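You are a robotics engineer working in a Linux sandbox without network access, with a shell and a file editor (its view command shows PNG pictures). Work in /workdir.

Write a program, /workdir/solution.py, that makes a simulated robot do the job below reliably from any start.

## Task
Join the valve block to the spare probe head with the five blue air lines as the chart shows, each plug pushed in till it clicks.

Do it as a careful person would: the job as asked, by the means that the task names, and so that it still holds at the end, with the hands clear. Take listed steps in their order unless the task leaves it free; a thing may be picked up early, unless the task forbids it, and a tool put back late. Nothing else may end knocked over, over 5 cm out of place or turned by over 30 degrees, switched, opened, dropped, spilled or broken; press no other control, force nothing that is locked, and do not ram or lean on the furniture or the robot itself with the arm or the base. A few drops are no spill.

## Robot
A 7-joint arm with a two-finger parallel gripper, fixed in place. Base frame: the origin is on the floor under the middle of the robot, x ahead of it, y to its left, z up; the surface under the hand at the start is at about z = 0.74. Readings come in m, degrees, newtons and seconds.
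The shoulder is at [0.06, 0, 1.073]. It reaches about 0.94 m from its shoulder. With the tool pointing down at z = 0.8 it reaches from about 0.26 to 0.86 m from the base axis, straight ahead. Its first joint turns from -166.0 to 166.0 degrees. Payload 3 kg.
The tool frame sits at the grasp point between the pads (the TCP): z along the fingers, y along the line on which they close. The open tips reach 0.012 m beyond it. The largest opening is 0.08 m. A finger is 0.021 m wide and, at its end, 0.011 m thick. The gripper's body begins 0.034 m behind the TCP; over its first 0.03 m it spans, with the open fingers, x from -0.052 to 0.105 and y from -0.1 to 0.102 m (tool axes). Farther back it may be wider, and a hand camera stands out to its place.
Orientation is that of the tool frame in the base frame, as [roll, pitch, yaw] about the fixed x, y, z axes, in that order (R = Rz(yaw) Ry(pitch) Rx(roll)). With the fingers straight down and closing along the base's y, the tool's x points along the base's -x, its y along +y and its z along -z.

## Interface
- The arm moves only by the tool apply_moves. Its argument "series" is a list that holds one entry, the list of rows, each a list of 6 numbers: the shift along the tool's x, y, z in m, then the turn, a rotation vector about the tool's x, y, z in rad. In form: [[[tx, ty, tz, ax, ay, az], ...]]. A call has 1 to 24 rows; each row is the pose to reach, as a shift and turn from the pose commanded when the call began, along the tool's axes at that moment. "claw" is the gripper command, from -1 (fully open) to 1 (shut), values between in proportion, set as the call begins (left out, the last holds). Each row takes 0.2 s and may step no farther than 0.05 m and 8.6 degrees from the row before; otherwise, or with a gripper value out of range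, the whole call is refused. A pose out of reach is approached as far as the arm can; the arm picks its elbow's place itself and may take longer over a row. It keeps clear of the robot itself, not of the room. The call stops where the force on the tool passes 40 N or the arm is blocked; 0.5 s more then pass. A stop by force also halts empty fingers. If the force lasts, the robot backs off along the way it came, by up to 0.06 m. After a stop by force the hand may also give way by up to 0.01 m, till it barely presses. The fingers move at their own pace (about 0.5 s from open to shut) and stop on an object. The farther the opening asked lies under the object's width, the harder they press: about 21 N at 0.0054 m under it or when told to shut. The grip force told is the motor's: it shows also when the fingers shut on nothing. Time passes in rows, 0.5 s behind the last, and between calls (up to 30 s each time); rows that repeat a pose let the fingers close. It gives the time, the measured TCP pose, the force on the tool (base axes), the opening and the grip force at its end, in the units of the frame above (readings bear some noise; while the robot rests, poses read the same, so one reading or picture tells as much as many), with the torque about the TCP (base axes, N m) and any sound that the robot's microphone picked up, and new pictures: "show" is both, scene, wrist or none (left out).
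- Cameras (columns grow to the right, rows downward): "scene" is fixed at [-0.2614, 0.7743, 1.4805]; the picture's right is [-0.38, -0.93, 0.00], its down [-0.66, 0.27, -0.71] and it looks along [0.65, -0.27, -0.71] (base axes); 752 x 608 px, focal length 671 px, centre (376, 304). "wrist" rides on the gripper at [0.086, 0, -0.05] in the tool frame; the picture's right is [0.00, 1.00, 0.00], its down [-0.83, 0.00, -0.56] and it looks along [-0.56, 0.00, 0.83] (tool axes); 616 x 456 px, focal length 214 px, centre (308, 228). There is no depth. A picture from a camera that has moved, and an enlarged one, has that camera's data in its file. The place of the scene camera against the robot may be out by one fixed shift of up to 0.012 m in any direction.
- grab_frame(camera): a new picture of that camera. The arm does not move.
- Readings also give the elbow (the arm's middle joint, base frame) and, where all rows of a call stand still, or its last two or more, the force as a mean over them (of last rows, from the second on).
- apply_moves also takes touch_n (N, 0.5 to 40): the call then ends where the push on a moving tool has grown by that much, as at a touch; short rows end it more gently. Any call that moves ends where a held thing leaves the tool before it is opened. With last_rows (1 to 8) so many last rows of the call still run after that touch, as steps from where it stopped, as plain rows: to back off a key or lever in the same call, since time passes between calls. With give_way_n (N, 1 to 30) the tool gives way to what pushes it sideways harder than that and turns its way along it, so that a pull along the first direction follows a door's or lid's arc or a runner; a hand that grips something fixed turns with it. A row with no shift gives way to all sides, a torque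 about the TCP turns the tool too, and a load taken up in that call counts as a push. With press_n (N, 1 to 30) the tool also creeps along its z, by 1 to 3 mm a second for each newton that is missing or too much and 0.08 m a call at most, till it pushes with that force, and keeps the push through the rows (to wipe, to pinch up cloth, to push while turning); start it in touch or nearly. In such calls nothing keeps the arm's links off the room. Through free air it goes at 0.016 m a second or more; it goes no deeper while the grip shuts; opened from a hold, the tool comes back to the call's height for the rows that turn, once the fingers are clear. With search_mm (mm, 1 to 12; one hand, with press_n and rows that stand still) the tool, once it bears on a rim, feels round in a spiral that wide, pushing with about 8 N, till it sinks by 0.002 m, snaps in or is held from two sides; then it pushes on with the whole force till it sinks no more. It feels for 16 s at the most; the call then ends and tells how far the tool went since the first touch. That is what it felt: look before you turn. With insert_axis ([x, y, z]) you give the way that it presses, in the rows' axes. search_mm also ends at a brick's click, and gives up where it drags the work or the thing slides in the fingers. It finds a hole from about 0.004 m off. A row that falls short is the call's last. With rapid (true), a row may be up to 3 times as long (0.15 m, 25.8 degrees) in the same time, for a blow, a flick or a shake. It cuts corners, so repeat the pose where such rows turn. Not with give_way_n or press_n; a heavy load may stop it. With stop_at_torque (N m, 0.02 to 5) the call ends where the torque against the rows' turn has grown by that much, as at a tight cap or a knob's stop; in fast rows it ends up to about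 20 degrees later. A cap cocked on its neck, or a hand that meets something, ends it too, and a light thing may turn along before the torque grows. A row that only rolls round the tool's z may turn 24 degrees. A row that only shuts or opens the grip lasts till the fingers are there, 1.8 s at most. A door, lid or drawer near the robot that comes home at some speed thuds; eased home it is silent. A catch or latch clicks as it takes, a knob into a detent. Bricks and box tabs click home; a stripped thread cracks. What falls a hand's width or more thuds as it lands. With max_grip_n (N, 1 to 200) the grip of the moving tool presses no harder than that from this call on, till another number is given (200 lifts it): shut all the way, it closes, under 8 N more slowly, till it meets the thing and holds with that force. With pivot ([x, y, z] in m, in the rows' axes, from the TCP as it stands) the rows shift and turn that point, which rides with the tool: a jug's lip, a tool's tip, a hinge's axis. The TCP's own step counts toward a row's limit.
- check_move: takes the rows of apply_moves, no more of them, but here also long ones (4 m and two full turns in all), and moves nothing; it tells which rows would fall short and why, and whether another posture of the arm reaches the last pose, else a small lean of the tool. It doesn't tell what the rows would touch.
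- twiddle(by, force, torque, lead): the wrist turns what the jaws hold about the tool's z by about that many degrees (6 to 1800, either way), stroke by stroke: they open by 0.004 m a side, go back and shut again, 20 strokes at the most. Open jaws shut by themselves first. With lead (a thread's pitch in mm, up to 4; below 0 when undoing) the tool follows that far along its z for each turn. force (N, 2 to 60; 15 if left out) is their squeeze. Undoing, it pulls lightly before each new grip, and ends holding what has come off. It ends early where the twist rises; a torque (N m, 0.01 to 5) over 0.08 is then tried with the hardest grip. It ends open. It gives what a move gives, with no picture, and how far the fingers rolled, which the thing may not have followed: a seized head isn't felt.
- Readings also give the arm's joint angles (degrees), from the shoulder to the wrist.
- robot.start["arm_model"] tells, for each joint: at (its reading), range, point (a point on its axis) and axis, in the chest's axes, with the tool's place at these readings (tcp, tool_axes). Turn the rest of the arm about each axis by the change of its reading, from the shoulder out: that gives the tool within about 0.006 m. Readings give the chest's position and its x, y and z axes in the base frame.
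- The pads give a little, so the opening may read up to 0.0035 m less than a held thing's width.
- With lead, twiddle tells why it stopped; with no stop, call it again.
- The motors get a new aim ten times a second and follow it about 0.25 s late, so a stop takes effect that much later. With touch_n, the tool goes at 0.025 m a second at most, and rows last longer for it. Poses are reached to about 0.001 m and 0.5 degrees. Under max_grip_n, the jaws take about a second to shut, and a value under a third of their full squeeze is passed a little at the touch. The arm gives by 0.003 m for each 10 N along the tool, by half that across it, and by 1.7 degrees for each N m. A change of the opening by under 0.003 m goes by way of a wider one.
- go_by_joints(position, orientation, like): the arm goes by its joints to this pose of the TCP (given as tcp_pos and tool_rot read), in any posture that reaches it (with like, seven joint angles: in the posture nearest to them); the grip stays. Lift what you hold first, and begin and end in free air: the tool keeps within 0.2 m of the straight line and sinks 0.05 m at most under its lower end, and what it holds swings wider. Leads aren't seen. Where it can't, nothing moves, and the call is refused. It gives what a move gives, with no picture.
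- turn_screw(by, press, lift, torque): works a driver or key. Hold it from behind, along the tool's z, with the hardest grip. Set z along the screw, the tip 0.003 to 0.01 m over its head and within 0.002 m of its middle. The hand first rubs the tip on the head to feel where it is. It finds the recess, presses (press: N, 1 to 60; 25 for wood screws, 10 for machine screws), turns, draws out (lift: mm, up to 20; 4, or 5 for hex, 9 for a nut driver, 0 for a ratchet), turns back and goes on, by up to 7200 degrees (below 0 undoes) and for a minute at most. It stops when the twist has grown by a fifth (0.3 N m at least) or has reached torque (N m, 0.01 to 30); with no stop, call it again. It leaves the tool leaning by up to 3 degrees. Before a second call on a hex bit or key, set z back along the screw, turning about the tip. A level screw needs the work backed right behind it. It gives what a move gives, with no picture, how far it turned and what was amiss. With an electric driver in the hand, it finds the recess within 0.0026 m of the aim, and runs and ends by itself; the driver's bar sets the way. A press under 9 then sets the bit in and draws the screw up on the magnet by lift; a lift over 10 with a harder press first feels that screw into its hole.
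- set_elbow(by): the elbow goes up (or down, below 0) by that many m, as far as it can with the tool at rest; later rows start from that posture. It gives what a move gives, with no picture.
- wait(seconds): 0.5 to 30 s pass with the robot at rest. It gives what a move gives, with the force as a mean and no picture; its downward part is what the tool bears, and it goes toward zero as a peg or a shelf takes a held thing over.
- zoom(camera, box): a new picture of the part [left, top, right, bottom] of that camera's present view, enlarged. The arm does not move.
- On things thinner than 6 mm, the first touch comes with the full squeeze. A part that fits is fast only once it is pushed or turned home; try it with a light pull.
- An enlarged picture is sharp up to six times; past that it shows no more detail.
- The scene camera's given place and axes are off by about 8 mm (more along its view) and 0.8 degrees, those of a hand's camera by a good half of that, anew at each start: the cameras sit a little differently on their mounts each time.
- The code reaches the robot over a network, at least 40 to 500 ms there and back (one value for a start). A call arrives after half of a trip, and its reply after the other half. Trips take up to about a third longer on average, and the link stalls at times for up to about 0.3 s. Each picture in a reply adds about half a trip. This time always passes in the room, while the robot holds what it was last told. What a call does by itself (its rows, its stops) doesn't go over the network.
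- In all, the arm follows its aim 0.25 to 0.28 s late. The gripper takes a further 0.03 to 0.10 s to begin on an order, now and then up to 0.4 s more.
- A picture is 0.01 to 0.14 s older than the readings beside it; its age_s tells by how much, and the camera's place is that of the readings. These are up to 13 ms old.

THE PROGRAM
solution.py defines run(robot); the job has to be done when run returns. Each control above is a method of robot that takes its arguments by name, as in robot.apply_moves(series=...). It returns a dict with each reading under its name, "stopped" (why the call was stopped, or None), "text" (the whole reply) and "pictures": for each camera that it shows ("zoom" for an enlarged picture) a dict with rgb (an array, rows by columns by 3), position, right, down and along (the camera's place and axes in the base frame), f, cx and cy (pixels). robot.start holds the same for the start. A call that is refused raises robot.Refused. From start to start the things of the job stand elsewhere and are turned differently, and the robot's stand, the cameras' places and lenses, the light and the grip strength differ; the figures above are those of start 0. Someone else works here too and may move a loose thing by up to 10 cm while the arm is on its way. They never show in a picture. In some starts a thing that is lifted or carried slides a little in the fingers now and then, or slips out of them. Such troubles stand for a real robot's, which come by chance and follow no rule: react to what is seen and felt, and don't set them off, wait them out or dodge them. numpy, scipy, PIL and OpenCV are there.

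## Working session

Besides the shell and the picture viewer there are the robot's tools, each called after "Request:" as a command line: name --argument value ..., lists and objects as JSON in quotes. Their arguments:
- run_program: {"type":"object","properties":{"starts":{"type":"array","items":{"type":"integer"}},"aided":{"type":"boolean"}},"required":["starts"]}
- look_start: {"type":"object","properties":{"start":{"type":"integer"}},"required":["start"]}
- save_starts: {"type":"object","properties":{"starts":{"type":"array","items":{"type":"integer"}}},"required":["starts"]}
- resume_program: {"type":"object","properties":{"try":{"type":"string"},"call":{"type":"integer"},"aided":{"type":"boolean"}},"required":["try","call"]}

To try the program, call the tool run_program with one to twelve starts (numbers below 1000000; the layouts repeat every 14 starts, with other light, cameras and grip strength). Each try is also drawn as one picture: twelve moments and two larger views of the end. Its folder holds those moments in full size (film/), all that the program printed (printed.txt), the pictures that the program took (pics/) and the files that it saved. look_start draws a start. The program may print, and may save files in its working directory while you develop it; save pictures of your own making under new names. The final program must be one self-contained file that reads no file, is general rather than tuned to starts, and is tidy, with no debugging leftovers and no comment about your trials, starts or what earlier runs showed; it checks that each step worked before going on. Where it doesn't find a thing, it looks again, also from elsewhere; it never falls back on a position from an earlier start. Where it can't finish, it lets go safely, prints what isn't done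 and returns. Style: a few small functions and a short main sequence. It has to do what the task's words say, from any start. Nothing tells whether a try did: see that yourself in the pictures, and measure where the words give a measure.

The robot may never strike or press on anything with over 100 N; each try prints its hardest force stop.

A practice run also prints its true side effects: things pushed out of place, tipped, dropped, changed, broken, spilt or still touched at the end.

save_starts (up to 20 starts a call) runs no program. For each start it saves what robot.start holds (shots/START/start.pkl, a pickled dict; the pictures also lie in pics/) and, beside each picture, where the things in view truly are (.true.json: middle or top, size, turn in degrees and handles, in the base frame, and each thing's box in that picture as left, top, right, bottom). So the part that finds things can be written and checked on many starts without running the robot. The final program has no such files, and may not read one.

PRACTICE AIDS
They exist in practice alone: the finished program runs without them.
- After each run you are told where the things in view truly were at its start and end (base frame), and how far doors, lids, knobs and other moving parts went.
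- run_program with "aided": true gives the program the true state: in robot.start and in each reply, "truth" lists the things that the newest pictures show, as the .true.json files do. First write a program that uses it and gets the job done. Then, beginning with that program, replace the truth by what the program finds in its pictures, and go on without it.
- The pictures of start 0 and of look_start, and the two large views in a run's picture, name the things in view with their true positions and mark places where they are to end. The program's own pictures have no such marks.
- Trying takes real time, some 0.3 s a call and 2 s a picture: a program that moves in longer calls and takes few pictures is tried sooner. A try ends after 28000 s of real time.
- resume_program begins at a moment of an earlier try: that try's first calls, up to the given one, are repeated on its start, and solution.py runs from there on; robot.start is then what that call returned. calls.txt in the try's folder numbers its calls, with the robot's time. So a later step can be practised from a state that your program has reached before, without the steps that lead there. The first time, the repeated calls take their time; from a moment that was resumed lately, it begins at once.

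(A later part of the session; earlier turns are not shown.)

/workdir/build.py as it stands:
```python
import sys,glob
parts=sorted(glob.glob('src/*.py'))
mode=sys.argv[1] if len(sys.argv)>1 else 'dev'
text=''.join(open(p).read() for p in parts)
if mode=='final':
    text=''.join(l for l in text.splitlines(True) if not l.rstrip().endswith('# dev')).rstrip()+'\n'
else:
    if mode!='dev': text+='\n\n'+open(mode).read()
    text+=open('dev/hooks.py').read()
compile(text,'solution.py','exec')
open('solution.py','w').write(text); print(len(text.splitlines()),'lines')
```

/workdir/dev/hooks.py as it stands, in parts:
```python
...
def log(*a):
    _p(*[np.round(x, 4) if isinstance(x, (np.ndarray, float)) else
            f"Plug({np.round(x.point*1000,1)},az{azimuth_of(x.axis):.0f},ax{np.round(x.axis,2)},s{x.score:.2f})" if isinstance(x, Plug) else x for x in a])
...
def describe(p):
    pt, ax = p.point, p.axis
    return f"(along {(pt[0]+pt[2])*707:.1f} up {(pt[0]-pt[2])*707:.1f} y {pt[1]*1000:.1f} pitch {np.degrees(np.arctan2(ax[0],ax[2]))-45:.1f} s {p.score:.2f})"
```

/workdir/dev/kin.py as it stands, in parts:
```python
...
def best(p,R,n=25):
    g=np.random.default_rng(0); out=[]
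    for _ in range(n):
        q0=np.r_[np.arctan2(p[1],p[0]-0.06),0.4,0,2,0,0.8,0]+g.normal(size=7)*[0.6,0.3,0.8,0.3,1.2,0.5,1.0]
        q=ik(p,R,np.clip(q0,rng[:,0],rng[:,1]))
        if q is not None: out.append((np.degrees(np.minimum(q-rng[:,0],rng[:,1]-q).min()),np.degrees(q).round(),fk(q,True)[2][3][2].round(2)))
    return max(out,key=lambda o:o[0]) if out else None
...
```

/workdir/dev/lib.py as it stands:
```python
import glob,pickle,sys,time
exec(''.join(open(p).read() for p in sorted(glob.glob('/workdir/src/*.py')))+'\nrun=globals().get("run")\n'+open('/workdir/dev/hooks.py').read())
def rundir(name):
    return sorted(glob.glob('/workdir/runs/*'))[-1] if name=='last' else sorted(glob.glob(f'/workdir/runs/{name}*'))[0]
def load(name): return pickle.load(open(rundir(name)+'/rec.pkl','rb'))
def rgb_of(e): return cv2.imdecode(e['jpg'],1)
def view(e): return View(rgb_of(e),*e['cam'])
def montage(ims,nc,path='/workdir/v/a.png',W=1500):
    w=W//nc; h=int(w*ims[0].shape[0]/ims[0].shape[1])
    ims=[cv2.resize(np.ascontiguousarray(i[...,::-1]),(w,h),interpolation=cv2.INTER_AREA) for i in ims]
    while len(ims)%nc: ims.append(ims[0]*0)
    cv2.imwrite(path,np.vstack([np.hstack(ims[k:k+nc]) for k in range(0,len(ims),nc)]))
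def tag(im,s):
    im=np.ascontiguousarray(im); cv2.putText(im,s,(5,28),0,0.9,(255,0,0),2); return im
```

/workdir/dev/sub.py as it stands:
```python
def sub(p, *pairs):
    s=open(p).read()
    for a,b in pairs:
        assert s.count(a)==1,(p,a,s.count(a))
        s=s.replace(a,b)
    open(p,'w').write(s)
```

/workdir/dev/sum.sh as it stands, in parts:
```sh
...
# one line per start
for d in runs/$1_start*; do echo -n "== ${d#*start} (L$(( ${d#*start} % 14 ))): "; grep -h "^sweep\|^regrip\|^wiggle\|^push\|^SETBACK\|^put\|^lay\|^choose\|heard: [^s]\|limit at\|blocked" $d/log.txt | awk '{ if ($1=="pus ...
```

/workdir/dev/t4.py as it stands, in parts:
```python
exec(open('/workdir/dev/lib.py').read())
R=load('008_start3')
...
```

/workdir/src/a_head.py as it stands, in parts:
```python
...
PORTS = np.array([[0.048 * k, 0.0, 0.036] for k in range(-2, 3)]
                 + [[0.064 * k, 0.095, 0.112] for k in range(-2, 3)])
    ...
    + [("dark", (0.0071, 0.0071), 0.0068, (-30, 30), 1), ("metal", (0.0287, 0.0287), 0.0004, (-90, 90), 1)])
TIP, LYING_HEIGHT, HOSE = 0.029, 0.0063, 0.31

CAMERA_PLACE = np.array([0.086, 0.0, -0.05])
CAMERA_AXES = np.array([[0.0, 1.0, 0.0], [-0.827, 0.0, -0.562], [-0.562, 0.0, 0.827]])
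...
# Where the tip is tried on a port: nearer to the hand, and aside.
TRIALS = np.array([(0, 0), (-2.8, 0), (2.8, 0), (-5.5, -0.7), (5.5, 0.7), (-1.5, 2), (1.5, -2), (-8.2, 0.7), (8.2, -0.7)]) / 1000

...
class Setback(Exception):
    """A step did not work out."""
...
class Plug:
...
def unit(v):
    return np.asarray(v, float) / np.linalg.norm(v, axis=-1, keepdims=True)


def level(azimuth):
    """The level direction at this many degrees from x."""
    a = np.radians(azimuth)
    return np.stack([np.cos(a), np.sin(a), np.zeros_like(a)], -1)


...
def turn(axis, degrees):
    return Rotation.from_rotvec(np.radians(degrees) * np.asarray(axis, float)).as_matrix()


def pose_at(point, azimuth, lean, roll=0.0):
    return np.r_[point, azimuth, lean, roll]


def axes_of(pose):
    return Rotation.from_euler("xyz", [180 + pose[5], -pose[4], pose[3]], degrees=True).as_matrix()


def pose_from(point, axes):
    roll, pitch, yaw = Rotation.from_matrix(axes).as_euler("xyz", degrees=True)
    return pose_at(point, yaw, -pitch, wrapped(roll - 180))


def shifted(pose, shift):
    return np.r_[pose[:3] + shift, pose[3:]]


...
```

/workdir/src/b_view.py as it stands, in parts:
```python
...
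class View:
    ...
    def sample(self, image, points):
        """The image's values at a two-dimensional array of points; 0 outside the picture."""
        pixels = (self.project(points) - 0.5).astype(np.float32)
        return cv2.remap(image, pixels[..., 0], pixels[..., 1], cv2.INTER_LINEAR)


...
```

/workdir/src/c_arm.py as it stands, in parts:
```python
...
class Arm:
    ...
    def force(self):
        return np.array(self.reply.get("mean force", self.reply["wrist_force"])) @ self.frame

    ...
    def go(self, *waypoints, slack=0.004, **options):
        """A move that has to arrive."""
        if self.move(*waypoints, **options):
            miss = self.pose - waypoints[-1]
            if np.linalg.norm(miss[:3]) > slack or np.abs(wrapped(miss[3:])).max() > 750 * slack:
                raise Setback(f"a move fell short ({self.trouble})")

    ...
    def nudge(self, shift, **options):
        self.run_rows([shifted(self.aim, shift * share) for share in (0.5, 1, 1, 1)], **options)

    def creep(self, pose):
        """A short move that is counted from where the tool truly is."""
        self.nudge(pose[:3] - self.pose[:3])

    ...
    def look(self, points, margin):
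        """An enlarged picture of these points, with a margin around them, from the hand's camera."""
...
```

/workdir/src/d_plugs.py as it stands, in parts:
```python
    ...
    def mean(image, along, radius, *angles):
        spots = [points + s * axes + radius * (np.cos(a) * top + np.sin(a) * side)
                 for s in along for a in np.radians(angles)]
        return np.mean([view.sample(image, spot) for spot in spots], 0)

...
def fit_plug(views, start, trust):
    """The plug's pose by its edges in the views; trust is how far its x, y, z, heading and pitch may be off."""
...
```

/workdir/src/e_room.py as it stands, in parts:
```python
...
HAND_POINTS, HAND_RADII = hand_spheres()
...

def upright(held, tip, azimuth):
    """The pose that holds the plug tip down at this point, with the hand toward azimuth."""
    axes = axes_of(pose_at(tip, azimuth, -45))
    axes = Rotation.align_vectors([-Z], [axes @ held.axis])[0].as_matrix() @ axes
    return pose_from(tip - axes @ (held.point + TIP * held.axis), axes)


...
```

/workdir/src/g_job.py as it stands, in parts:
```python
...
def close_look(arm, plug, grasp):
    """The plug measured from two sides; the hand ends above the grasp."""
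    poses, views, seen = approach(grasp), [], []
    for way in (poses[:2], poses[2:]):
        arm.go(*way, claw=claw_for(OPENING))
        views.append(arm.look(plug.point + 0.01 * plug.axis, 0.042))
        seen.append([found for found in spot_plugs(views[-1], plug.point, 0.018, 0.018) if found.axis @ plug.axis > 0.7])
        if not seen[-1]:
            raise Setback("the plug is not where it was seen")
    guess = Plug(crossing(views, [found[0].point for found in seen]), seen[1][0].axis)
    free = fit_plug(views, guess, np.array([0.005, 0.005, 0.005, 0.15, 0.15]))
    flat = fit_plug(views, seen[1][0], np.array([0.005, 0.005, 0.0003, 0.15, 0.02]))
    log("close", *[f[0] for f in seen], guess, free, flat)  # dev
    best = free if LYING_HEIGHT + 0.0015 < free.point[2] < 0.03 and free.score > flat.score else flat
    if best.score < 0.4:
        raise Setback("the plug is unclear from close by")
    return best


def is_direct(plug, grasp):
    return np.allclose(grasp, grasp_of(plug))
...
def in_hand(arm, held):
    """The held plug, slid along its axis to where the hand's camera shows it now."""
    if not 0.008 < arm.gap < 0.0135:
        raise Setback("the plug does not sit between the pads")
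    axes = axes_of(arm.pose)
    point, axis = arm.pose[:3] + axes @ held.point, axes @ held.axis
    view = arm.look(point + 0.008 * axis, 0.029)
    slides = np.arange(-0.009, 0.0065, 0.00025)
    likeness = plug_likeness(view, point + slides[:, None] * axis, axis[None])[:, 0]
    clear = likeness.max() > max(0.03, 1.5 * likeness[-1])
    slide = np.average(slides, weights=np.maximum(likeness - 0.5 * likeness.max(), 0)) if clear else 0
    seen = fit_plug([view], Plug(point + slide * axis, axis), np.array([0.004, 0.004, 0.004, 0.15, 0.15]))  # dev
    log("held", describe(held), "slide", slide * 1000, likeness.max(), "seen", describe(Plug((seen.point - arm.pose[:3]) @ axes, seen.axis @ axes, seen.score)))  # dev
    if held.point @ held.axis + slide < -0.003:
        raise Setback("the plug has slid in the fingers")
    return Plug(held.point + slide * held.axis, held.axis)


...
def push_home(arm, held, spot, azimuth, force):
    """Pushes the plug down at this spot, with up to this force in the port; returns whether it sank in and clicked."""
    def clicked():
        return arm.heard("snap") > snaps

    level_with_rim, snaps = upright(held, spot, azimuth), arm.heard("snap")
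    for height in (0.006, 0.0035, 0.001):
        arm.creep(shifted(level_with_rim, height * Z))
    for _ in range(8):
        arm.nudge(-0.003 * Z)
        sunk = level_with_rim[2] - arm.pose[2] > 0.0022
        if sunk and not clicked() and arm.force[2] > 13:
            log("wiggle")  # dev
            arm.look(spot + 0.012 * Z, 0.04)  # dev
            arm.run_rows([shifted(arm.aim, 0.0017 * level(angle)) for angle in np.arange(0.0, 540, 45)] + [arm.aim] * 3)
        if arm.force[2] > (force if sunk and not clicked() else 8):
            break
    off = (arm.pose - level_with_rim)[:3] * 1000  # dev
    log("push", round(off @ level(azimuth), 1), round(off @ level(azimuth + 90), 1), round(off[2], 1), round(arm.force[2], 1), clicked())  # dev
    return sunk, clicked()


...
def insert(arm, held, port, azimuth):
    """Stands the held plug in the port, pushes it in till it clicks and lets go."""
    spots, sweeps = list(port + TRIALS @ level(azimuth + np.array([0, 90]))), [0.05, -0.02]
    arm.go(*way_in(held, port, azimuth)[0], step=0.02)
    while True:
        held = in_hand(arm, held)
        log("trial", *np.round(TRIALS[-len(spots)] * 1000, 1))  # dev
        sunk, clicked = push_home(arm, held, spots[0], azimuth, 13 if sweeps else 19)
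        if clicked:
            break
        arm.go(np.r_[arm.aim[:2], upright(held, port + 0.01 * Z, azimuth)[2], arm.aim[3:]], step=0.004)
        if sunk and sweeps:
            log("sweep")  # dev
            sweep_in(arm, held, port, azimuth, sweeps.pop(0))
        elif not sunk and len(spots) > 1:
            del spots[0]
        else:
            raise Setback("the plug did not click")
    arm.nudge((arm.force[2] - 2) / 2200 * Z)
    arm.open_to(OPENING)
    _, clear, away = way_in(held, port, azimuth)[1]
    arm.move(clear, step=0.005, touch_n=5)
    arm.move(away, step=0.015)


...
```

```bash
cd /workdir && cat > /tmp/t48.py <<'E'
exec(open('/workdir/dev/lib.py').read())
import re
data=pickle.load(open('/tmp/inhand2.pkl','rb')); res=pickle.load(open('/tmp/res47.pkl','rb'))
rows=[]
for x,r in zip(data,res):
    L=open('runs/'+x['run']+'/log.txt').read().splitlines()
    i=L.index(f"  <pic {x['pic']} in_hand>"); first=True
    for j in range(i-1,0,-1):
        if L[j].startswith('held') or L[j].startswith('variant'): first=False
        if L[j].startswith('close'): break
    if not first: continue
    pl=re.findall(r'Plug\(\[(.*?)\],az\S+?,ax\[(.*?)\],s([\d.]+)\)',L[j]); fr,fl=pl[3],pl[4]
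    f=lambda p:(float(p[0].split()[2]),np.degrees(np.arcsin(float(p[1].split()[2]))),float(p[2]))
    fr,fl=f(fr),f(fl); best=fr if 7.8<fr[0]<30 and fr[2]>fl[2] else fl
    valve=x['e']['pose'][1]<0.04
    rows.append((best[0],best[1],valve,x['m'][0],r['sf'][3],r['sfr'][3],r['sf'][1],x['ok'] and x['w']==0,x['run'],x['pic'],fr[0],fr[1]))
for v in (True,False):
    a=np.array([r[3:6] for r in rows if r[2]==v and r[0]<7.5]); print('valve' if v else 'probe',len(a),np.percentile(a,[5,25,50,75,95],axis=0).T.round(1).tolist())
for r in sorted(rows):
    if r[0]>7.5: print('z %.1f pitch %.0f valve %d | tilt %.1f %.1f %.1f up %.1f ok %d %s %d'%r[:10])
E
python /tmp/t48.py
```

```text
valve 147 [[-0.5, 1.3, 2.5, 4.9, 9.0], [-3.0, 2.1, 3.7, 5.9, 8.9], [-1.7, 5.4, 6.9, 8.2, 11.2]]
probe 120 [[-2.8, 1.1, 3.1, 5.4, 9.7], [-5.1, 1.0, 3.0, 5.1, 8.6], [-8.7, 3.7, 6.2, 8.8, 11.1]]
z 7.6 pitch 2 valve 0 | tilt 2.1 0.4 19.6 up -1.8 ok 1 032_start42 138
z 7.7 pitch -9 valve 0 | tilt 8.5 7.6 12.7 up -1.2 ok 1 032_start27 63
z 7.7 pitch -6 valve 1 | tilt 8.9 8.7 3.3 up -2.3 ok 1 032_start46 132
z 7.7 pitch 1 valve 0 | tilt 0.9 -2.2 -0.6 up -32.2 ok 1 025_start26 35
z 7.9 pitch -3 valve 1 | tilt 5.8 3.9 10.6 up -3.0 ok 1 025_start39 32
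z 8.0 pitch 1 valve 1 | tilt 1.9 -2.9 -5.2 up -28.2 ok 0 025_start28 85
z 8.1 pitch -5 valve 1 | tilt 11.6 10.7 14.4 up -2.7 ok 1 035_start63 13
z 8.3 pitch 0 valve 1 | tilt 0.6 1.3 5.3 up -1.8 ok 1 035_start65 13
z 8.5 pitch -11 valve 0 | tilt 8.1 1.5 4.4 up -27.1 ok 1 025_start26 20
z 8.6 pitch -11 valve 0 | tilt 13.3 5.4 6.5 up -14.4 ok 0 032_start40 20
z 8.7 pitch -9 valve 0 | tilt 5.0 -1.2 4.7 up -14.5 ok 0 032_start42 20
z 9.2 pitch -5 valve 0 | tilt 7.3 5.5 9.7 up -2.1 ok 1 035_start65 44
z 9.2 pitch -4 valve 1 | tilt 0.3 -4.8 -25.9 up -23.6 ok 1 032_start27 86
z 9.3 pitch -12 valve 1 | tilt 8.3 7.8 12.2 up -3.1 ok 1 035_start67 145
z 9.7 pitch -12 valve 0 | tilt 6.7 4.5 6.2 up -3.8 ok 1 035_start68 20
z 9.7 pitch -9 valve 0 | tilt 7.7 -0.9 -22.3 up -35.3 ok 1 025_start28 20
z 9.7 pitch 2 valve 0 | tilt 7.4 -1.1 -2.9 up -35.1 ok 1 025_start30 27
z 9.8 pitch -7 valve 0 | tilt -3.4 -6.6 -3.0 up -29.2 ok 1 035_start69 33
z 9.8 pitch -3 valve 0 | tilt 7.3 8.0 10.3 up -2.5 ok 0 032_start27 93
z 9.9 pitch -2 valve 0 | tilt -6.5 -7.5 -8.4 up -3.8 ok 1 025_start31 20
z 10.1 pitch -10 valve 0 | tilt 4.2 2.7 0.9 up -1.3 ok 1 035_start59 28
z 10.8 pitch -10 valve 0 | tilt 2.2 0.6 7.6 up -3.7 ok 1 035_start70 20
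z 11.2 pitch -12 valve 0 | tilt -0.5 -3.1 -4.0 up -29.8 ok 1 032_start45 46
z 12.8 pitch -20 valve 0 | tilt 27.3 26.6 26.0 up -6.8 ok 0 035_start67 123
z 13.2 pitch -25 valve 0 | tilt 21.9 23.5 20.3 up -1.2 ok 0 035_start67 102
z 13.4 pitch -20 valve 1 | tilt 5.5 8.1 2.2 up -27.5 ok 1 032_start45 111
z 13.8 pitch -24 valve 1 | tilt -0.3 -3.5 -4.8 up -0.0 ok 1 032_start50 116
z 14.3 pitch -25 valve 1 | tilt 16.2 13.6 13.3 up -4.3 ok 0 032_start49 93
```

```bash
cd /workdir && python - <<'E'
exec(open('dev/sub.py').read())
s=open('src/d_plugs.py').read().rstrip('\n')
s+='''


def tilt_of(view, plug):
    """How many degrees more the plug points toward the camera than thought, by how its sleeve's rim curves."""
    side = unit(np.cross(plug.axis, view.place - plug.point))
    rim, along = 0.0059 * level(np.linspace(-55, 55, 45))[:, :2], np.arange(-0.0075, -0.0025, 0.00003)
    points = plug.point + (rim @ [np.cross(side, plug.axis), side])[:, None] + along[:, None] * plug.axis
    colour = view.sample(view.rgb.astype(np.float32), points)
    edge = along[ndimage.gaussian_filter1d(colour[..., 0] - colour[..., 2], 5, axis=1, order=1).argmax(1)]
    fit = least_squares(lambda q: (q[0] + rim @ q[1:] - edge) / 0.00006, [np.median(edge), 0, 0],
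                        loss="cauchy", x_scale=[0.001, 0.1, 0.1])
    log("tilt", round(-np.degrees(fit.x[1]), 1), round(np.mean(np.abs(fit.fun) < 1.5), 2))  # dev
    return -np.degrees(fit.x[1]) - RIM_BIAS if np.mean(np.abs(fit.fun) < 1.5) > 0.65 else 0


'''
open('src/d_plugs.py','w').write(s)
sub('src/a_head.py',
 ("TIP, LYING_HEIGHT, HOSE = 0.029, 0.0063, 0.31\n","TIP, LYING_HEIGHT, HOSE = 0.029, 0.0063, 0.31\nRIM_BIAS = 2.5  # the sleeve's rounded rim makes a plug look tilted by this much\n"),
 (", (-8.2, 0.7), (8.2, -0.7)]) / 1000","]) / 1000"))
sub('src/e_room.py',
 ('''def upright(held, tip, azimuth):
    """The pose that holds the plug tip down at this point, with the hand toward azimuth."""
    axes = axes_of(pose_at(tip, azimuth, -45))
    axes = Rotation.align_vectors([-Z], [axes @ held.axis])[0].as_matrix() @ axes
    return pose_from(tip - axes @ (held.point + TIP * held.axis), axes)
''','''def slant_of(held):
    """The angle between the fingers and the plug that they hold."""
    return np.degrees(np.arctan2(held.axis[0], held.axis[2]))


def upright(held, tip, azimuth):
    """The pose that holds the plug tip down at this point, with the hand toward azimuth and its camera off the bench."""
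    pose = pose_at(tip, azimuth, -min(slant_of(held), 49))
    return shifted(pose, -axes_of(pose) @ (held.point + TIP * held.axis))
'''))
sub('src/g_job.py',
 ('''        raise Setback("the plug is unclear from close by")
    return best
''','''        raise Setback("the plug is unclear from close by")
    # A plug that stands on its tip gives way to the hand; it is expected half way down.
    sag = np.clip(0.5 * TIP * best.axis[2], min(0.5 * (LYING_HEIGHT - best.point[2]), 0), 0)
    return Plug(best.point + sag * Z, unit(best.axis - sag / TIP * Z))
'''),
 ('''    """The held plug, slid along its axis to where the hand's camera shows it now."""''','''    """The held plug, slid along its axis and tilted to where the hand's camera shows it now."""'''),
 ('''    seen = fit_plug([view], Plug(point + slide * axis, axis), np.array([0.004, 0.004, 0.004, 0.15, 0.15]))  # dev
    log("held", describe(held), "slide", slide * 1000, likeness.max(), "seen", describe(Plug((seen.point - arm.pose[:3]) @ axes, seen.axis @ axes, seen.score)))  # dev
    if held.point @ held.axis + slide < -0.003:
        raise Setback("the plug has slid in the fingers")
    return Plug(held.point + slide * held.axis, held.axis)
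''','''    log("held", describe(held), "slide", slide * 1000, likeness.max())  # dev
    tilt = tilt_of(arm.look(point + (slide - 0.005) * axis, 0.01), Plug(point + slide * axis, axis))
    now = Plug(held.point + slide * held.axis, turn(Y, tilt - np.clip(tilt, -2, 2)) @ held.axis)
    if now.point @ held.axis < -0.003 or not 20 < slant_of(now) < 55:
        raise Setback("the plug has slid in the fingers")
    return now
'''),
 ('''    for height in (0.006, 0.0035, 0.001):
        arm.creep(''','''    arm.go(shifted(level_with_rim, 0.009 * Z))
    for height in (0.006, 0.0035, 0.001):
        arm.creep('''),
 ('''    arm.nudge((arm.force[2] - 2) / 2200 * Z)
''','''    arm.nudge((arm.force[2] - 2) / 2200 * Z)
    seated = Plug(np.r_[port[:2], (arm.pose[:3] + axes_of(arm.pose) @ held.point)[2]], -Z)  # dev
    log("seated", end=" ") if 0 else tilt_of(arm.look(seated.point + 0.005 * Z, 0.01), seated)  # dev
'''),
)
E
sed -i 's/    log("seated", end=" ") if 0 else tilt_of/    tilt_of/' src/g_job.py; python build.py; python - <<'E'
exec(open('/workdir/dev/lib.py').read())
h=Plug(np.array([-0.005,0,0.009]),unit(X+Z))
for t in (0,4,8,-10):
    g=Plug(h.point,turn(Y,t)@h.axis); p=upright(g,PORTS[2]-0.0095*Z,-120); print(t,slant_of(g),p.round(4),(axes_of(p)@g.axis).round(3),(p[2]+np.min(HAND_POINTS@axes_of(p)[2]-HAND_RADII)).round(4))
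E
```

```text
1252 lines
0 45.0 [  -0.0049   -0.0086    0.0583 -120.      -45.        0.    ] [-0.  0. -1.] 0.0145
4 49.0 [  -0.005    -0.0087    0.0576 -120.      -49.        0.    ] [-0.  0. -1.] 0.0062
8 53.00000000000001 [  -0.004    -0.007     0.0576 -120.      -49.        0.    ] [-0.035 -0.06  -0.998] 0.0061
-10 35.00000000000001 [  -0.0046   -0.008     0.06   -120.      -35.        0.    ] [-0.  0. -1.] 0.036
```

Request:
run_program --starts '[71,73,74,75,76,77,78,79,80,81,83,95]'

```text
start 71: the program ran to its end; ended at 944 s after 514 calls; force stops 0; side effects: none; picture: runs/036_start71/film.png
truly, at the start (base frame, m): blue air line middle [0.052, 0.526, 0.743]; air line plug middle [-0.068, 0.644, 0.746], turned 133.0 degrees; air line plug middle [0.169, 0.404, 0.746], turned 127.0 degrees; blue air line middle [0.112, 0.51, 0.743]; air line plug middle [-0.005, 0.632, 0.746], turned 131.0 degrees; air line plug middle [0.225, 0.384, 0.746], turned 125.0 degrees; blue air line middle [0.135, 0.551, 0.743]; air line plug middle [0.014, 0.669, 0.746], turned 133.0 degrees; air line plug middle [0.252, 0.429, 0.746], turned 127.0 degrees; blue air line middle [0.126, 0.643, 0.743]; air line plug middle [0.031, 0.782, 0.746], turned 121.0 degrees; air line plug middle [0.216, 0.5, 0.746], turned 116.0 degrees; blue air line middle [0.2, 0.619, 0.743]; air line plug middle [0.079, 0.737, 0.746], turned 132.0 degrees; air line plug middle [0.316, 0.496, 0.746], turned 127.0 degrees; rod cap middle [0.34, 0.331, 0.754], turned -45.0 degrees
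truly, at the end (base frame, m): blue air line middle [0.326, 0.658, 0.891]; air line plug middle [0.386, 0.625, 0.862], turned 91.0 degrees; air line plug middle [0.263, 0.615, 0.787], turned -175.0 degrees; blue air line middle [0.318, 0.679, 0.863]; air line plug middle [0.295, 0.715, 0.862], turned 89.0 degrees; air line plug middle [0.296, 0.58, 0.786], turned -167.0 degrees; blue air line middle [0.239, 0.712, 0.865]; air line plug middle [0.206, 0.806, 0.861], turned 90.0 degrees; air line plug middle [0.229, 0.648, 0.785], turned -167.0 degrees; blue air line middle [0.274, 0.706, 0.891]; air line plug middle [0.342, 0.67, 0.862], turned 92.0 degrees; air line plug middle [0.194, 0.682, 0.785], turned -166.0 degrees; blue air line middle [0.198, 0.776, 0.888]; air line plug middle [0.25, 0.761, 0.862], turned 88.0 degrees; air line plug middle [0.16, 0.716, 0.787], turned -169.0 degrees; spring retainer middle [-0.109, 0.689, 0.757], turned -45.0 degrees
All five lines are joined.
real time 1620

start 73: the program ran to its end; ended at 1018 s after 545 calls; force stops 0; side effects: none; picture: runs/036_start73/film.png
truly, at the start (base frame, m): blue air line middle [0.356, 0.266, 0.743]; air line plug middle [0.353, 0.435, 0.746], turned 90.0 degrees; air line plug middle [0.356, 0.097, 0.746], turned 85.0 degrees; blue air line middle [0.319, 0.174, 0.743]; air line plug middle [0.319, 0.343, 0.746], turned 87.0 degrees; air line plug middle [0.313, 0.005, 0.746], turned 81.0 degrees; blue air line middle [0.448, 0.136, 0.762]; air line plug middle [0.574, 0.223, 0.753], turned 167.0 degrees; air line plug middle [0.369, -0.002, 0.746], turned 39.0 degrees; blue air line middle [0.418, 0.19, 0.743]; air line plug middle [0.411, 0.359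, 0.746], turned 90.0 degrees; air line plug middle [0.42, 0.021, 0.746], turned 85.0 degrees; blue air line middle [0.44, 0.257, 0.743]; air line plug middle [0.432, 0.426, 0.746], turned 90.0 degrees; air line plug middle [0.443, 0.089, 0.746], turned 84.0 degrees; rod cap middle [0.375, -0.106, 0.754], turned -90.0 degrees
truly, at the end (base frame, m): blue air line middle [0.595, 0.135, 0.887]; air line plug middle [0.615, 0.068, 0.861], turned 161.0 degrees; air line plug middle [0.52, 0.149, 0.787], turned 153.0 degrees; blue air line middle [0.599, 0.235, 0.87]; air line plug middle [0.52, 0.197, 0.785], turned -34.0 degrees; air line plug middle [0.615, 0.324, 0.862], turned -147.0 degrees; blue air line middle [0.604, 0.125, 0.866]; air line plug middle [0.615, 0.197, 0.862], turned 34.0 degrees; air line plug middle [0.52, 0.101, 0.786], turned 137.0 degrees; blue air line middle [0.601, 0.204, 0.882]; air line plug middle [0.615, 0.132, 0.861], turned 46.0 degrees; air line plug middle [0.521, 0.244, 0.786], turned 134.0 degrees; blue air line middle [0.593, 0.252, 0.874]; air line plug middle [0.52, 0.292, 0.785], turned -45.0 degrees; air line plug middle [0.615, 0.261, 0.862], turned -150.0 degrees; spring retainer middle [0.31, 0.464, 0.757], turned -90.0 degrees
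Line E-3: the fingers closed on nothing.
All five lines are joined.
real time 1556

start 74: the program ran to its end; ended at 756 s after 448 calls; force stops 0; side effects: none; picture: runs/036_start74/film.png
truly, at the start (base frame, m): blue air line middle [0.153, 0.475, 0.743]; air line plug middle [0.032, 0.593, 0.746], turned 133.0 degrees; air line plug middle [0.27, 0.353, 0.746], turned 127.0 degrees; blue air line middle [0.207, 0.475, 0.743]; air line plug middle [0.081, 0.588, 0.746], turned 135.0 degrees; air line plug middle [0.328, 0.357, 0.746], turned 129.0 degrees; blue air line middle [0.22, 0.52, 0.743]; air line plug middle [0.097, 0.636, 0.746], turned 134.0 degrees; air line plug middle [0.339, 0.4, 0.746], turned 128.0 degrees; blue air line middle [0.271, 0.519, 0.743]; air line plug middle [0.148, 0.634, 0.746], turned 134.0 degrees; air line plug middle [0.39, 0.399, 0.746], turned 128.0 degrees; blue air line middle [0.228, 0.583, 0.743]; air line plug middle [0.096, 0.687, 0.746], turned 139.0 degrees; air line plug middle [0.357, 0.473, 0.746], turned 133.0 degrees; spring retainer middle [-0.003, 0.653, 0.757], turned -45.0 degrees
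truly, at the end (base frame, m): blue air line middle [0.433, 0.62, 0.887]; air line plug middle [0.492, 0.589, 0.862], turned 87.0 degrees; air line plug middle [0.368, 0.579, 0.785], turned -174.0 degrees; blue air line middle [0.441, 0.607, 0.865]; air line plug middle [0.402, 0.545, 0.785], turned 7.0 degrees; air line plug middle [0.402, 0.68, 0.862], turned -90.0 degrees; blue air line middle [0.361, 0.7, 0.866]; air line plug middle [0.311, 0.77, 0.862], turned 91.0 degrees; air line plug middle [0.334, 0.613, 0.786], turned -164.0 degrees; blue air line middle [0.303, 0.739, 0.89]; air line plug middle [0.356, 0.725, 0.862], turned 93.0 degrees; air line plug middle [0.266, 0.681, 0.786], turned -165.0 degrees; blue air line middle [0.38, 0.679, 0.878]; air line plug middle [0.3, 0.647, 0.786], turned 18.0 degrees; air line plug middle [0.447, 0.635, 0.862], turned -91.0 degrees; spring retainer middle [-0.003, 0.653, 0.757], turned -45.0 degrees
All five lines are joined.
real time 1199

start 75: the program ran to its end; ended at 894 s after 466 calls; force stops 0; side effects: none; picture: runs/036_start75/film.png
truly, at the start (base frame, m): blue air line middle [0.066, 0.501, 0.743]; air line plug middle [-0.037, 0.633, 0.746], turned 132.0 degrees; air line plug middle [0.156, 0.361, 0.746], turned 124.0 degrees; blue air line middle [0.133, 0.407, 0.744]; air line plug middle [0.024, 0.535, 0.747], turned -12.0 degrees; air line plug middle [0.242, 0.279, 0.746], turned 88.0 degrees; blue air line middle [0.132, 0.48, 0.743]; air line plug middle [0.01, 0.598, 0.746], turned 133.0 degrees; air line plug middle [0.249, 0.359, 0.746], turned 123.0 degrees; blue air line middle [0.192, 0.467, 0.743]; air line plug middle [0.069, 0.583, 0.746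], turned 134.0 degrees; air line plug middle [0.31, 0.347, 0.746], turned 128.0 degrees; blue air line middle [0.248, 0.521, 0.743]; air line plug middle [0.116, 0.627, 0.746], turned 143.0 degrees; air line plug middle [0.38, 0.415, 0.746], turned 143.0 degrees; spring retainer middle [-0.109, 0.618, 0.757], turned -45.0 degrees
truly, at the end (base frame, m): blue air line middle [0.351, 0.533, 0.846]; air line plug middle [0.386, 0.554, 0.861], turned 87.0 degrees; air line plug middle [0.262, 0.543, 0.786], turned -157.0 degrees; blue air line middle [0.322, 0.564, 0.853]; air line plug middle [0.296, 0.645, 0.861], turned 140.0 degrees; air line plug middle [0.297, 0.51, 0.787], turned -152.0 degrees; blue air line middle [0.239, 0.643, 0.871]; air line plug middle [0.229, 0.577, 0.785], turned 11.0 degrees; air line plug middle [0.205, 0.735, 0.862], turned -88.0 degrees; blue air line middle [0.268, 0.63, 0.896]; air line plug middle [0.341, 0.599, 0.862], turned 84.0 degrees; air line plug middle [0.195, 0.611, 0.785], turned -168.0 degrees; blue air line middle [0.198, 0.705, 0.888]; air line plug middle [0.25, 0.69, 0.861], turned 93.0 degrees; air line plug middle [0.161, 0.645, 0.785], turned -165.0 degrees; spring retainer middle [-0.109, 0.618, 0.757], turned -45.0 degrees
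All five lines are joined.
real time 1348

start 76: the program ran to its end; ended at 786 s after 472 calls; force stops 0; side effects: none; picture: runs/036_start76/film.png
truly, at the start (base frame, m): blue air line middle [0.056, 0.447, 0.743]; air line plug middle [-0.064, 0.566, 0.746], turned 132.0 degrees; air line plug middle [0.171, 0.324, 0.746], turned 127.0 degrees; blue air line middle [0.116, 0.453, 0.743]; air line plug middle [-0.004, 0.572, 0.746], turned 132.0 degrees; air line plug middle [0.232, 0.331, 0.746], turned 127.0 degrees; blue air line middle [0.15, 0.492, 0.743]; air line plug middle [0.017, 0.596, 0.746], turned 138.0 degrees; air line plug middle [0.279, 0.384, 0.746], turned 131.0 degrees; blue air line middle [0.093, 0.576, 0.743]; air line plug middle [-0.027, 0.695, 0.746], turned 133.0 degrees; air line plug middle [0.207, 0.452, 0.746], turned 124.0 degrees; blue air line middle [0.123, 0.608, 0.743]; air line plug middle [0.013, 0.736, 0.746], turned 128.0 degrees; air line plug middle [0.229, 0.477, 0.746], turned 122.0 degrees; spring retainer middle [-0.144, 0.653, 0.757], turned -45.0 degrees
truly, at the end (base frame, m): blue air line middle [0.317, 0.567, 0.846]; air line plug middle [0.351, 0.589, 0.861], turned 95.0 degrees; air line plug middle [0.227, 0.579, 0.785], turned -164.0 degrees; blue air line middle [0.29, 0.596, 0.858]; air line plug middle [0.261, 0.68, 0.861], turned 96.0 degrees; air line plug middle [0.261, 0.545, 0.785], turned -176.0 degrees; blue air line middle [0.221, 0.697, 0.869]; air line plug middle [0.193, 0.613, 0.785], turned 9.0 degrees; air line plug middle [0.17, 0.77, 0.861], turned -89.0 degrees; blue air line middle [0.24, 0.678, 0.882]; air line plug middle [0.159, 0.647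, 0.785], turned 16.0 degrees; air line plug middle [0.306, 0.635, 0.863], turned -106.0 degrees; blue air line middle [0.165, 0.74, 0.888]; air line plug middle [0.215, 0.725, 0.861], turned 98.0 degrees; air line plug middle [0.125, 0.681, 0.786], turned -173.0 degrees; spring retainer middle [-0.144, 0.653, 0.757], turned -45.0 degrees
All five lines are joined.
real time 1294

start 77: the program ran to its end; ended at 813 s after 465 calls; force stops 0; side effects: none; picture: runs/036_start77/film.png
truly, at the start (base frame, m): blue air line middle [0.136, 0.428, 0.743]; air line plug middle [0.016, 0.548, 0.746], turned 132.0 degrees; air line plug middle [0.251, 0.305, 0.746], turned 127.0 degrees; blue air line middle [0.228, 0.423, 0.744]; air line plug middle [0.105, 0.536, 0.746], turned 3.0 degrees; air line plug middle [0.358, 0.315, 0.746], turned 103.0 degrees; blue air line middle [0.159, 0.498, 0.744]; air line plug middle [0.029, 0.605, 0.746], turned 122.0 degrees; air line plug middle [0.291, 0.4, 0.747], turned -24.0 degrees; blue air line middle [0.241, 0.499, 0.743]; air line plug middle [0.12, 0.617, 0.746], turned 132.0 degrees; air line plug middle [0.357, 0.377, 0.746], turned 127.0 degrees; blue air line middle [0.244, 0.559, 0.743]; air line plug middle [0.131, 0.684, 0.746], turned 129.0 degrees; air line plug middle [0.353, 0.43, 0.746], turned 123.0 degrees; spring retainer middle [-0.038, 0.618, 0.757], turned -45.0 degrees
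truly, at the end (base frame, m): blue air line middle [0.403, 0.587, 0.883]; air line plug middle [0.457, 0.554, 0.862], turned 89.0 degrees; air line plug middle [0.333, 0.543, 0.785], turned -177.0 degrees; blue air line middle [0.329, 0.66, 0.869]; air line plug middle [0.276, 0.735, 0.861], turned 89.0 degrees; air line plug middle [0.3, 0.577, 0.787], turned -174.0 degrees; blue air line middle [0.39, 0.556, 0.862]; air line plug middle [0.367, 0.51, 0.785], turned -6.0 degrees; air line plug middle [0.367, 0.644, 0.861], turned -101.0 degrees; blue air line middle [0.349, 0.643, 0.881]; air line plug middle [0.412, 0.6, 0.862], turned 89.0 degrees; air line plug middle [0.266, 0.611, 0.786], turned -167.0 degrees; blue air line middle [0.27, 0.705, 0.888]; air line plug middle [0.321, 0.69, 0.861], turned 87.0 degrees; air line plug middle [0.231, 0.645, 0.786], turned -165.0 degrees; spring retainer middle [-0.038, 0.618, 0.757], turned -45.0 degrees
All five lines are joined.
real time 1324

start 78: the program ran to its end; ended at 895 s after 476 calls; force stops 0; side effects: none; picture: runs/036_start78/film.png
truly, at the start (base frame, m): blue air line middle [0.112, 0.369, 0.743]; air line plug middle [-0.007, 0.489, 0.746], turned 132.0 degrees; air line plug middle [0.226, 0.245, 0.746], turned 126.0 degrees; blue air line middle [0.116, 0.445, 0.743]; air line plug middle [-0.008, 0.559, 0.746], turned 134.0 degrees; air line plug middle [0.236, 0.326, 0.746], turned 129.0 degrees; blue air line middle [0.132, 0.48, 0.743]; air line plug middle [0.01, 0.598, 0.746], turned 132.0 degrees; air line plug middle [0.249, 0.359, 0.746], turned 123.0 degrees; blue air line middle [0.169, 0.507, 0.743]; air line plug middle [0.05, 0.627,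 0.746], turned 132.0 degrees; air line plug middle [0.283, 0.383, 0.746], turned 126.0 degrees; blue air line middle [0.142, 0.564, 0.743]; air line plug middle [0.015, 0.676, 0.746], turned 135.0 degrees; air line plug middle [0.264, 0.447, 0.746], turned 130.0 degrees; connecting rod middle [0.448, 0.369, 0.75], turned -45.0 degrees
truly, at the end (base frame, m): blue air line middle [0.352, 0.572, 0.873]; air line plug middle [0.263, 0.543, 0.785], turned 16.0 degrees; air line plug middle [0.386, 0.554, 0.861], turned -90.0 degrees; blue air line middle [0.339, 0.583, 0.859]; air line plug middle [0.297, 0.51, 0.785], turned 19.0 degrees; air line plug middle [0.296, 0.645, 0.861], turned -96.0 degrees; blue air line middle [0.249, 0.651, 0.856]; air line plug middle [0.205, 0.735, 0.861], turned 92.0 degrees; air line plug middle [0.229, 0.578, 0.785], turned -167.0 degrees; blue air line middle [0.283, 0.642, 0.875]; air line plug middle [0.342, 0.599, 0.863], turned 89.0 degrees; air line plug middle [0.195, 0.611, 0.785], turned -166.0 degrees; blue air line middle [0.242, 0.666, 0.868]; air line plug middle [0.161, 0.645, 0.786], turned 13.0 degrees; air line plug middle [0.249, 0.69, 0.863], turned -102.0 degrees; spring retainer middle [-0.109, 0.618, 0.757], turned -45.0 degrees
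All five lines are joined.
real time 1376

start 79: the program ran to its end; ended at 1292 s after 669 calls; force stops 0; side effects: none; picture: runs/036_start79/film.png
truly, at the start (base frame, m): blue air line middle [0.06, 0.445, 0.743]; air line plug middle [-0.062, 0.562, 0.746], turned 133.0 degrees; air line plug middle [0.178, 0.325, 0.746], turned 128.0 degrees; blue air line middle [0.081, 0.471, 0.743]; air line plug middle [-0.04, 0.589, 0.746], turned 133.0 degrees; air line plug middle [0.197, 0.349, 0.746], turned 127.0 degrees; blue air line middle [0.075, 0.538, 0.743]; air line plug middle [-0.046, 0.655, 0.746], turned 133.0 degrees; air line plug middle [0.193, 0.417, 0.746], turned 127.0 degrees; blue air line middle [0.137, 0.512, 0.743]; air line plug middle [0.021, 0.635, 0.746], turned 130.0 degrees; air line plug middle [0.248, 0.385, 0.746], turned 125.0 degrees; blue air line middle [0.168, 0.552, 0.743]; air line plug middle [0.057, 0.68, 0.746], turned 128.0 degrees; air line plug middle [0.275, 0.421, 0.746], turned 122.0 degrees; rod cap middle [0.305, 0.296, 0.754], turned -45.0 degrees
truly, at the end (base frame, m): blue air line middle [0.291, 0.62, 0.889]; air line plug middle [0.351, 0.589, 0.861], turned 91.0 degrees; air line plug middle [0.227, 0.579, 0.786], turned -170.0 degrees; blue air line middle [0.302, 0.614, 0.863]; air line plug middle [0.261, 0.545, 0.785], turned 21.0 degrees; air line plug middle [0.26, 0.68, 0.862], turned -96.0 degrees; blue air line middle [0.184, 0.685, 0.837]; air line plug middle [0.194, 0.613, 0.786], turned -32.0 degrees; air line plug middle [0.17, 0.771, 0.862], turned -91.0 degrees; blue air line middle [0.233, 0.668, 0.894]; air line plug middle [0.306, 0.635, 0.863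], turned 92.0 degrees; air line plug middle [0.159, 0.647, 0.785], turned -164.0 degrees; blue air line middle [0.164, 0.742, 0.886]; air line plug middle [0.215, 0.725, 0.862], turned 79.0 degrees; air line plug middle [0.126, 0.681, 0.785], turned -162.0 degrees; spring retainer middle [-0.144, 0.653, 0.757], turned -45.0 degrees
Line E-3: the plug is not where it was seen.
Line E-3: the fingers closed on nothing.
All five lines are joined.
real time 1948

start 80: the program ran to its end; ended at 1003 s after 474 calls; force stops 0; side effects: none; picture: runs/036_start80/film.png
truly, at the start (base frame, m): blue air line middle [0.075, 0.4, 0.743]; air line plug middle [-0.047, 0.518, 0.746], turned 133.0 degrees; air line plug middle [0.192, 0.279, 0.746], turned 127.0 degrees; blue air line middle [0.067, 0.467, 0.743]; air line plug middle [-0.054, 0.585, 0.746], turned 133.0 degrees; air line plug middle [0.184, 0.345, 0.746], turned 127.0 degrees; blue air line middle [0.131, 0.474, 0.743]; air line plug middle [0.001, 0.582, 0.746], turned 137.0 degrees; air line plug middle [0.257, 0.362, 0.746], turned 132.0 degrees; blue air line middle [0.16, 0.509, 0.743]; air line plug middle [0.039, 0.626, 0.746], turned 132.0 degrees; air line plug middle [0.277, 0.387, 0.746], turned 123.0 degrees; blue air line middle [0.181, 0.56, 0.743]; air line plug middle [0.063, 0.681, 0.746], turned 131.0 degrees; air line plug middle [0.294, 0.435, 0.746], turned 126.0 degrees; rod cap middle [0.34, 0.261, 0.754], turned -45.0 degrees
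truly, at the end (base frame, m): blue air line middle [0.356, 0.536, 0.849]; air line plug middle [0.263, 0.543, 0.785], turned 7.0 degrees; air line plug middle [0.387, 0.554, 0.861], turned -92.0 degrees; blue air line middle [0.334, 0.571, 0.854]; air line plug middle [0.296, 0.645, 0.861], turned 89.0 degrees; air line plug middle [0.297, 0.51, 0.785], turned -175.0 degrees; blue air line middle [0.235, 0.645, 0.868]; air line plug middle [0.229, 0.578, 0.786], turned 14.0 degrees; air line plug middle [0.206, 0.735, 0.861], turned -87.0 degrees; blue air line middle [0.284, 0.59, 0.844]; air line plug middle [0.194, 0.611, 0.786], turned 10.0 degrees; air line plug middle [0.34, 0.599, 0.862], turned -86.0 degrees; blue air line middle [0.225, 0.699, 0.882]; air line plug middle [0.16, 0.645, 0.786], turned 14.0 degrees; air line plug middle [0.251, 0.69, 0.862], turned -100.0 degrees; spring retainer middle [-0.109, 0.618, 0.757], turned -45.0 degrees
All five lines are joined.
real time 1457

start 81: the program ran to its end; ended at 1209 s after 592 calls; force stops 0; side effects: none; picture: runs/036_start81/film.png
truly, at the start (base frame, m): blue air line middle [0.113, 0.498, 0.743]; air line plug middle [-0.012, 0.611, 0.746], turned 135.0 degrees; air line plug middle [0.234, 0.381, 0.746], turned 129.0 degrees; blue air line middle [0.151, 0.591, 0.743]; air line plug middle [0.065, 0.737, 0.747], turned 123.0 degrees; air line plug middle [0.232, 0.443, 0.747], turned 120.0 degrees; blue air line middle [0.238, 0.711, 0.81]; air line plug middle [0.349, 0.81, 0.831], turned 127.0 degrees; air line plug middle [0.178, 0.575, 0.749], turned -17.0 degrees; blue air line middle [0.177, 0.578, 0.744]; air line plug middle [0.036, 0.67,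 0.746], turned 15.0 degrees; air line plug middle [0.312, 0.479, 0.746], turned 92.0 degrees; blue air line middle [0.26, 0.595, 0.743]; air line plug middle [0.143, 0.716, 0.746], turned 131.0 degrees; air line plug middle [0.373, 0.469, 0.746], turned 125.0 degrees; rod cap middle [0.411, 0.331, 0.754], turned -45.0 degrees
truly, at the end (base frame, m): blue air line middle [0.425, 0.603, 0.849]; air line plug middle [0.456, 0.625, 0.862], turned 77.0 degrees; air line plug middle [0.334, 0.614, 0.786], turned -167.0 degrees; blue air line middle [0.394, 0.63, 0.859]; air line plug middle [0.367, 0.715, 0.862], turned 78.0 degrees; air line plug middle [0.368, 0.58, 0.785], turned 173.0 degrees; blue air line middle [0.31, 0.754, 0.862]; air line plug middle [0.299, 0.648, 0.785], turned -57.0 degrees; air line plug middle [0.276, 0.806, 0.862], turned -16.0 degrees; blue air line middle [0.351, 0.712, 0.874]; air line plug middle [0.265, 0.682, 0.785], turned 11.0 degrees; air line plug middle [0.412, 0.67, 0.861], turned -93.0 degrees; blue air line middle [0.271, 0.776, 0.888]; air line plug middle [0.321, 0.761, 0.862], turned 93.0 degrees; air line plug middle [0.231, 0.716, 0.786], turned -171.0 degrees; spring retainer middle [-0.038, 0.689, 0.757], turned -45.0 degrees
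Line C-1: the plug did not click.
All five lines are joined.
real time 1790

start 83: the program ran to its end; ended at 1132 s after 652 calls; force stops 0; side effects: none; picture: runs/036_start83/film.png
truly, at the start (base frame, m): blue air line middle [0.017, 0.456, 0.743]; air line plug middle [-0.101, 0.576, 0.746], turned 138.0 degrees; air line plug middle [0.131, 0.331, 0.746], turned 129.0 degrees; blue air line middle [0.049, 0.5, 0.743]; air line plug middle [-0.079, 0.611, 0.746], turned 136.0 degrees; air line plug middle [0.172, 0.384, 0.746], turned 130.0 degrees; blue air line middle [0.02, 0.586, 0.743]; air line plug middle [-0.1, 0.705, 0.746], turned 132.0 degrees; air line plug middle [0.136, 0.463, 0.746], turned 127.0 degrees; blue air line middle [0.15, 0.555, 0.743]; air line plug middle [0.021, 0.662, 0.746], turned 127.0 degrees; air line plug middle [0.275, 0.442, 0.746], turned 114.0 degrees; blue air line middle [0.036, 0.599, 0.746]; air line plug middle [0.007, 0.746, 0.746], turned 134.0 degrees; air line plug middle [-0.041, 0.464, 0.746], turned -135.0 degrees; rod cap middle [0.27, 0.331, 0.754], turned -45.0 degrees
truly, at the end (base frame, m): blue air line middle [0.203, 0.71, 0.887]; air line plug middle [0.27, 0.67, 0.861], turned 92.0 degrees; air line plug middle [0.124, 0.682, 0.786], turned -163.0 degrees; blue air line middle [0.266, 0.651, 0.862]; air line plug middle [0.226, 0.58, 0.785], turned 20.0 degrees; air line plug middle [0.225, 0.715, 0.861], turned -90.0 degrees; blue air line middle [0.259, 0.656, 0.887]; air line plug middle [0.316, 0.625, 0.863], turned 90.0 degrees; air line plug middle [0.192, 0.614, 0.785], turned -159.0 degrees; blue air line middle [0.129, 0.777, 0.887]; air line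 plug middle [0.18, 0.761, 0.863], turned 91.0 degrees; air line plug middle [0.09, 0.716, 0.786], turned -167.0 degrees; blue air line middle [0.143, 0.714, 0.841]; air line plug middle [0.135, 0.806, 0.863], turned 89.0 degrees; air line plug middle [0.158, 0.648, 0.785], turned 136.0 degrees; spring retainer middle [-0.18, 0.689, 0.757], turned -45.0 degrees
Line E-3: a move fell short (out of reach).
Line E-3: the fingers closed on nothing.
Line E-3: the fingers closed on nothing.
All five lines are joined.
real time 1775

start 95: the program ran to its end; ended at 969 s after 520 calls; force stops 0; side effects: none; picture: runs/036_start95/film.png
truly, at the start (base frame, m): blue air line middle [0.113, 0.498, 0.743]; air line plug middle [-0.012, 0.611, 0.746], turned 135.0 degrees; air line plug middle [0.234, 0.381, 0.746], turned 129.0 degrees; blue air line middle [0.151, 0.591, 0.743]; air line plug middle [0.065, 0.737, 0.747], turned 123.0 degrees; air line plug middle [0.232, 0.443, 0.747], turned 120.0 degrees; blue air line middle [0.238, 0.711, 0.81]; air line plug middle [0.349, 0.81, 0.831], turned 127.0 degrees; air line plug middle [0.178, 0.575, 0.749], turned -17.0 degrees; blue air line middle [0.177, 0.578, 0.744]; air line plug middle [0.036, 0.67, 0.746], turned 15.0 degrees; air line plug middle [0.312, 0.479, 0.746], turned 92.0 degrees; blue air line middle [0.26, 0.595, 0.743]; air line plug middle [0.143, 0.716, 0.746], turned 131.0 degrees; air line plug middle [0.373, 0.469, 0.746], turned 125.0 degrees
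truly, at the end (base frame, m): blue air line middle [0.32, 0.722, 0.869]; air line plug middle [0.299, 0.648, 0.785], turned 0.0 degrees; air line plug middle [0.276, 0.806, 0.861], turned -92.0 degrees; blue air line middle [0.397, 0.656, 0.887]; air line plug middle [0.457, 0.625, 0.861], turned 85.0 degrees; air line plug middle [0.333, 0.614, 0.786], turned -167.0 degrees; blue air line middle [0.398, 0.674, 0.865]; air line plug middle [0.366, 0.715, 0.861], turned 83.0 degrees; air line plug middle [0.367, 0.58, 0.787], turned -143.0 degrees; blue air line middle [0.341, 0.709, 0.888]; air line plug middle [0.265, 0.682, 0.786], turned 21.0 degrees; air line plug middle [0.412, 0.67, 0.861], turned -102.0 degrees; blue air line middle [0.273, 0.775, 0.886]; air line plug middle [0.321, 0.76, 0.862], turned 80.0 degrees; air line plug middle [0.231, 0.716, 0.786], turned 178.0 degrees; spring retainer middle [-0.038, 0.689, 0.757], turned -45.0 degrees
All five lines are joined.
real time 1570
```

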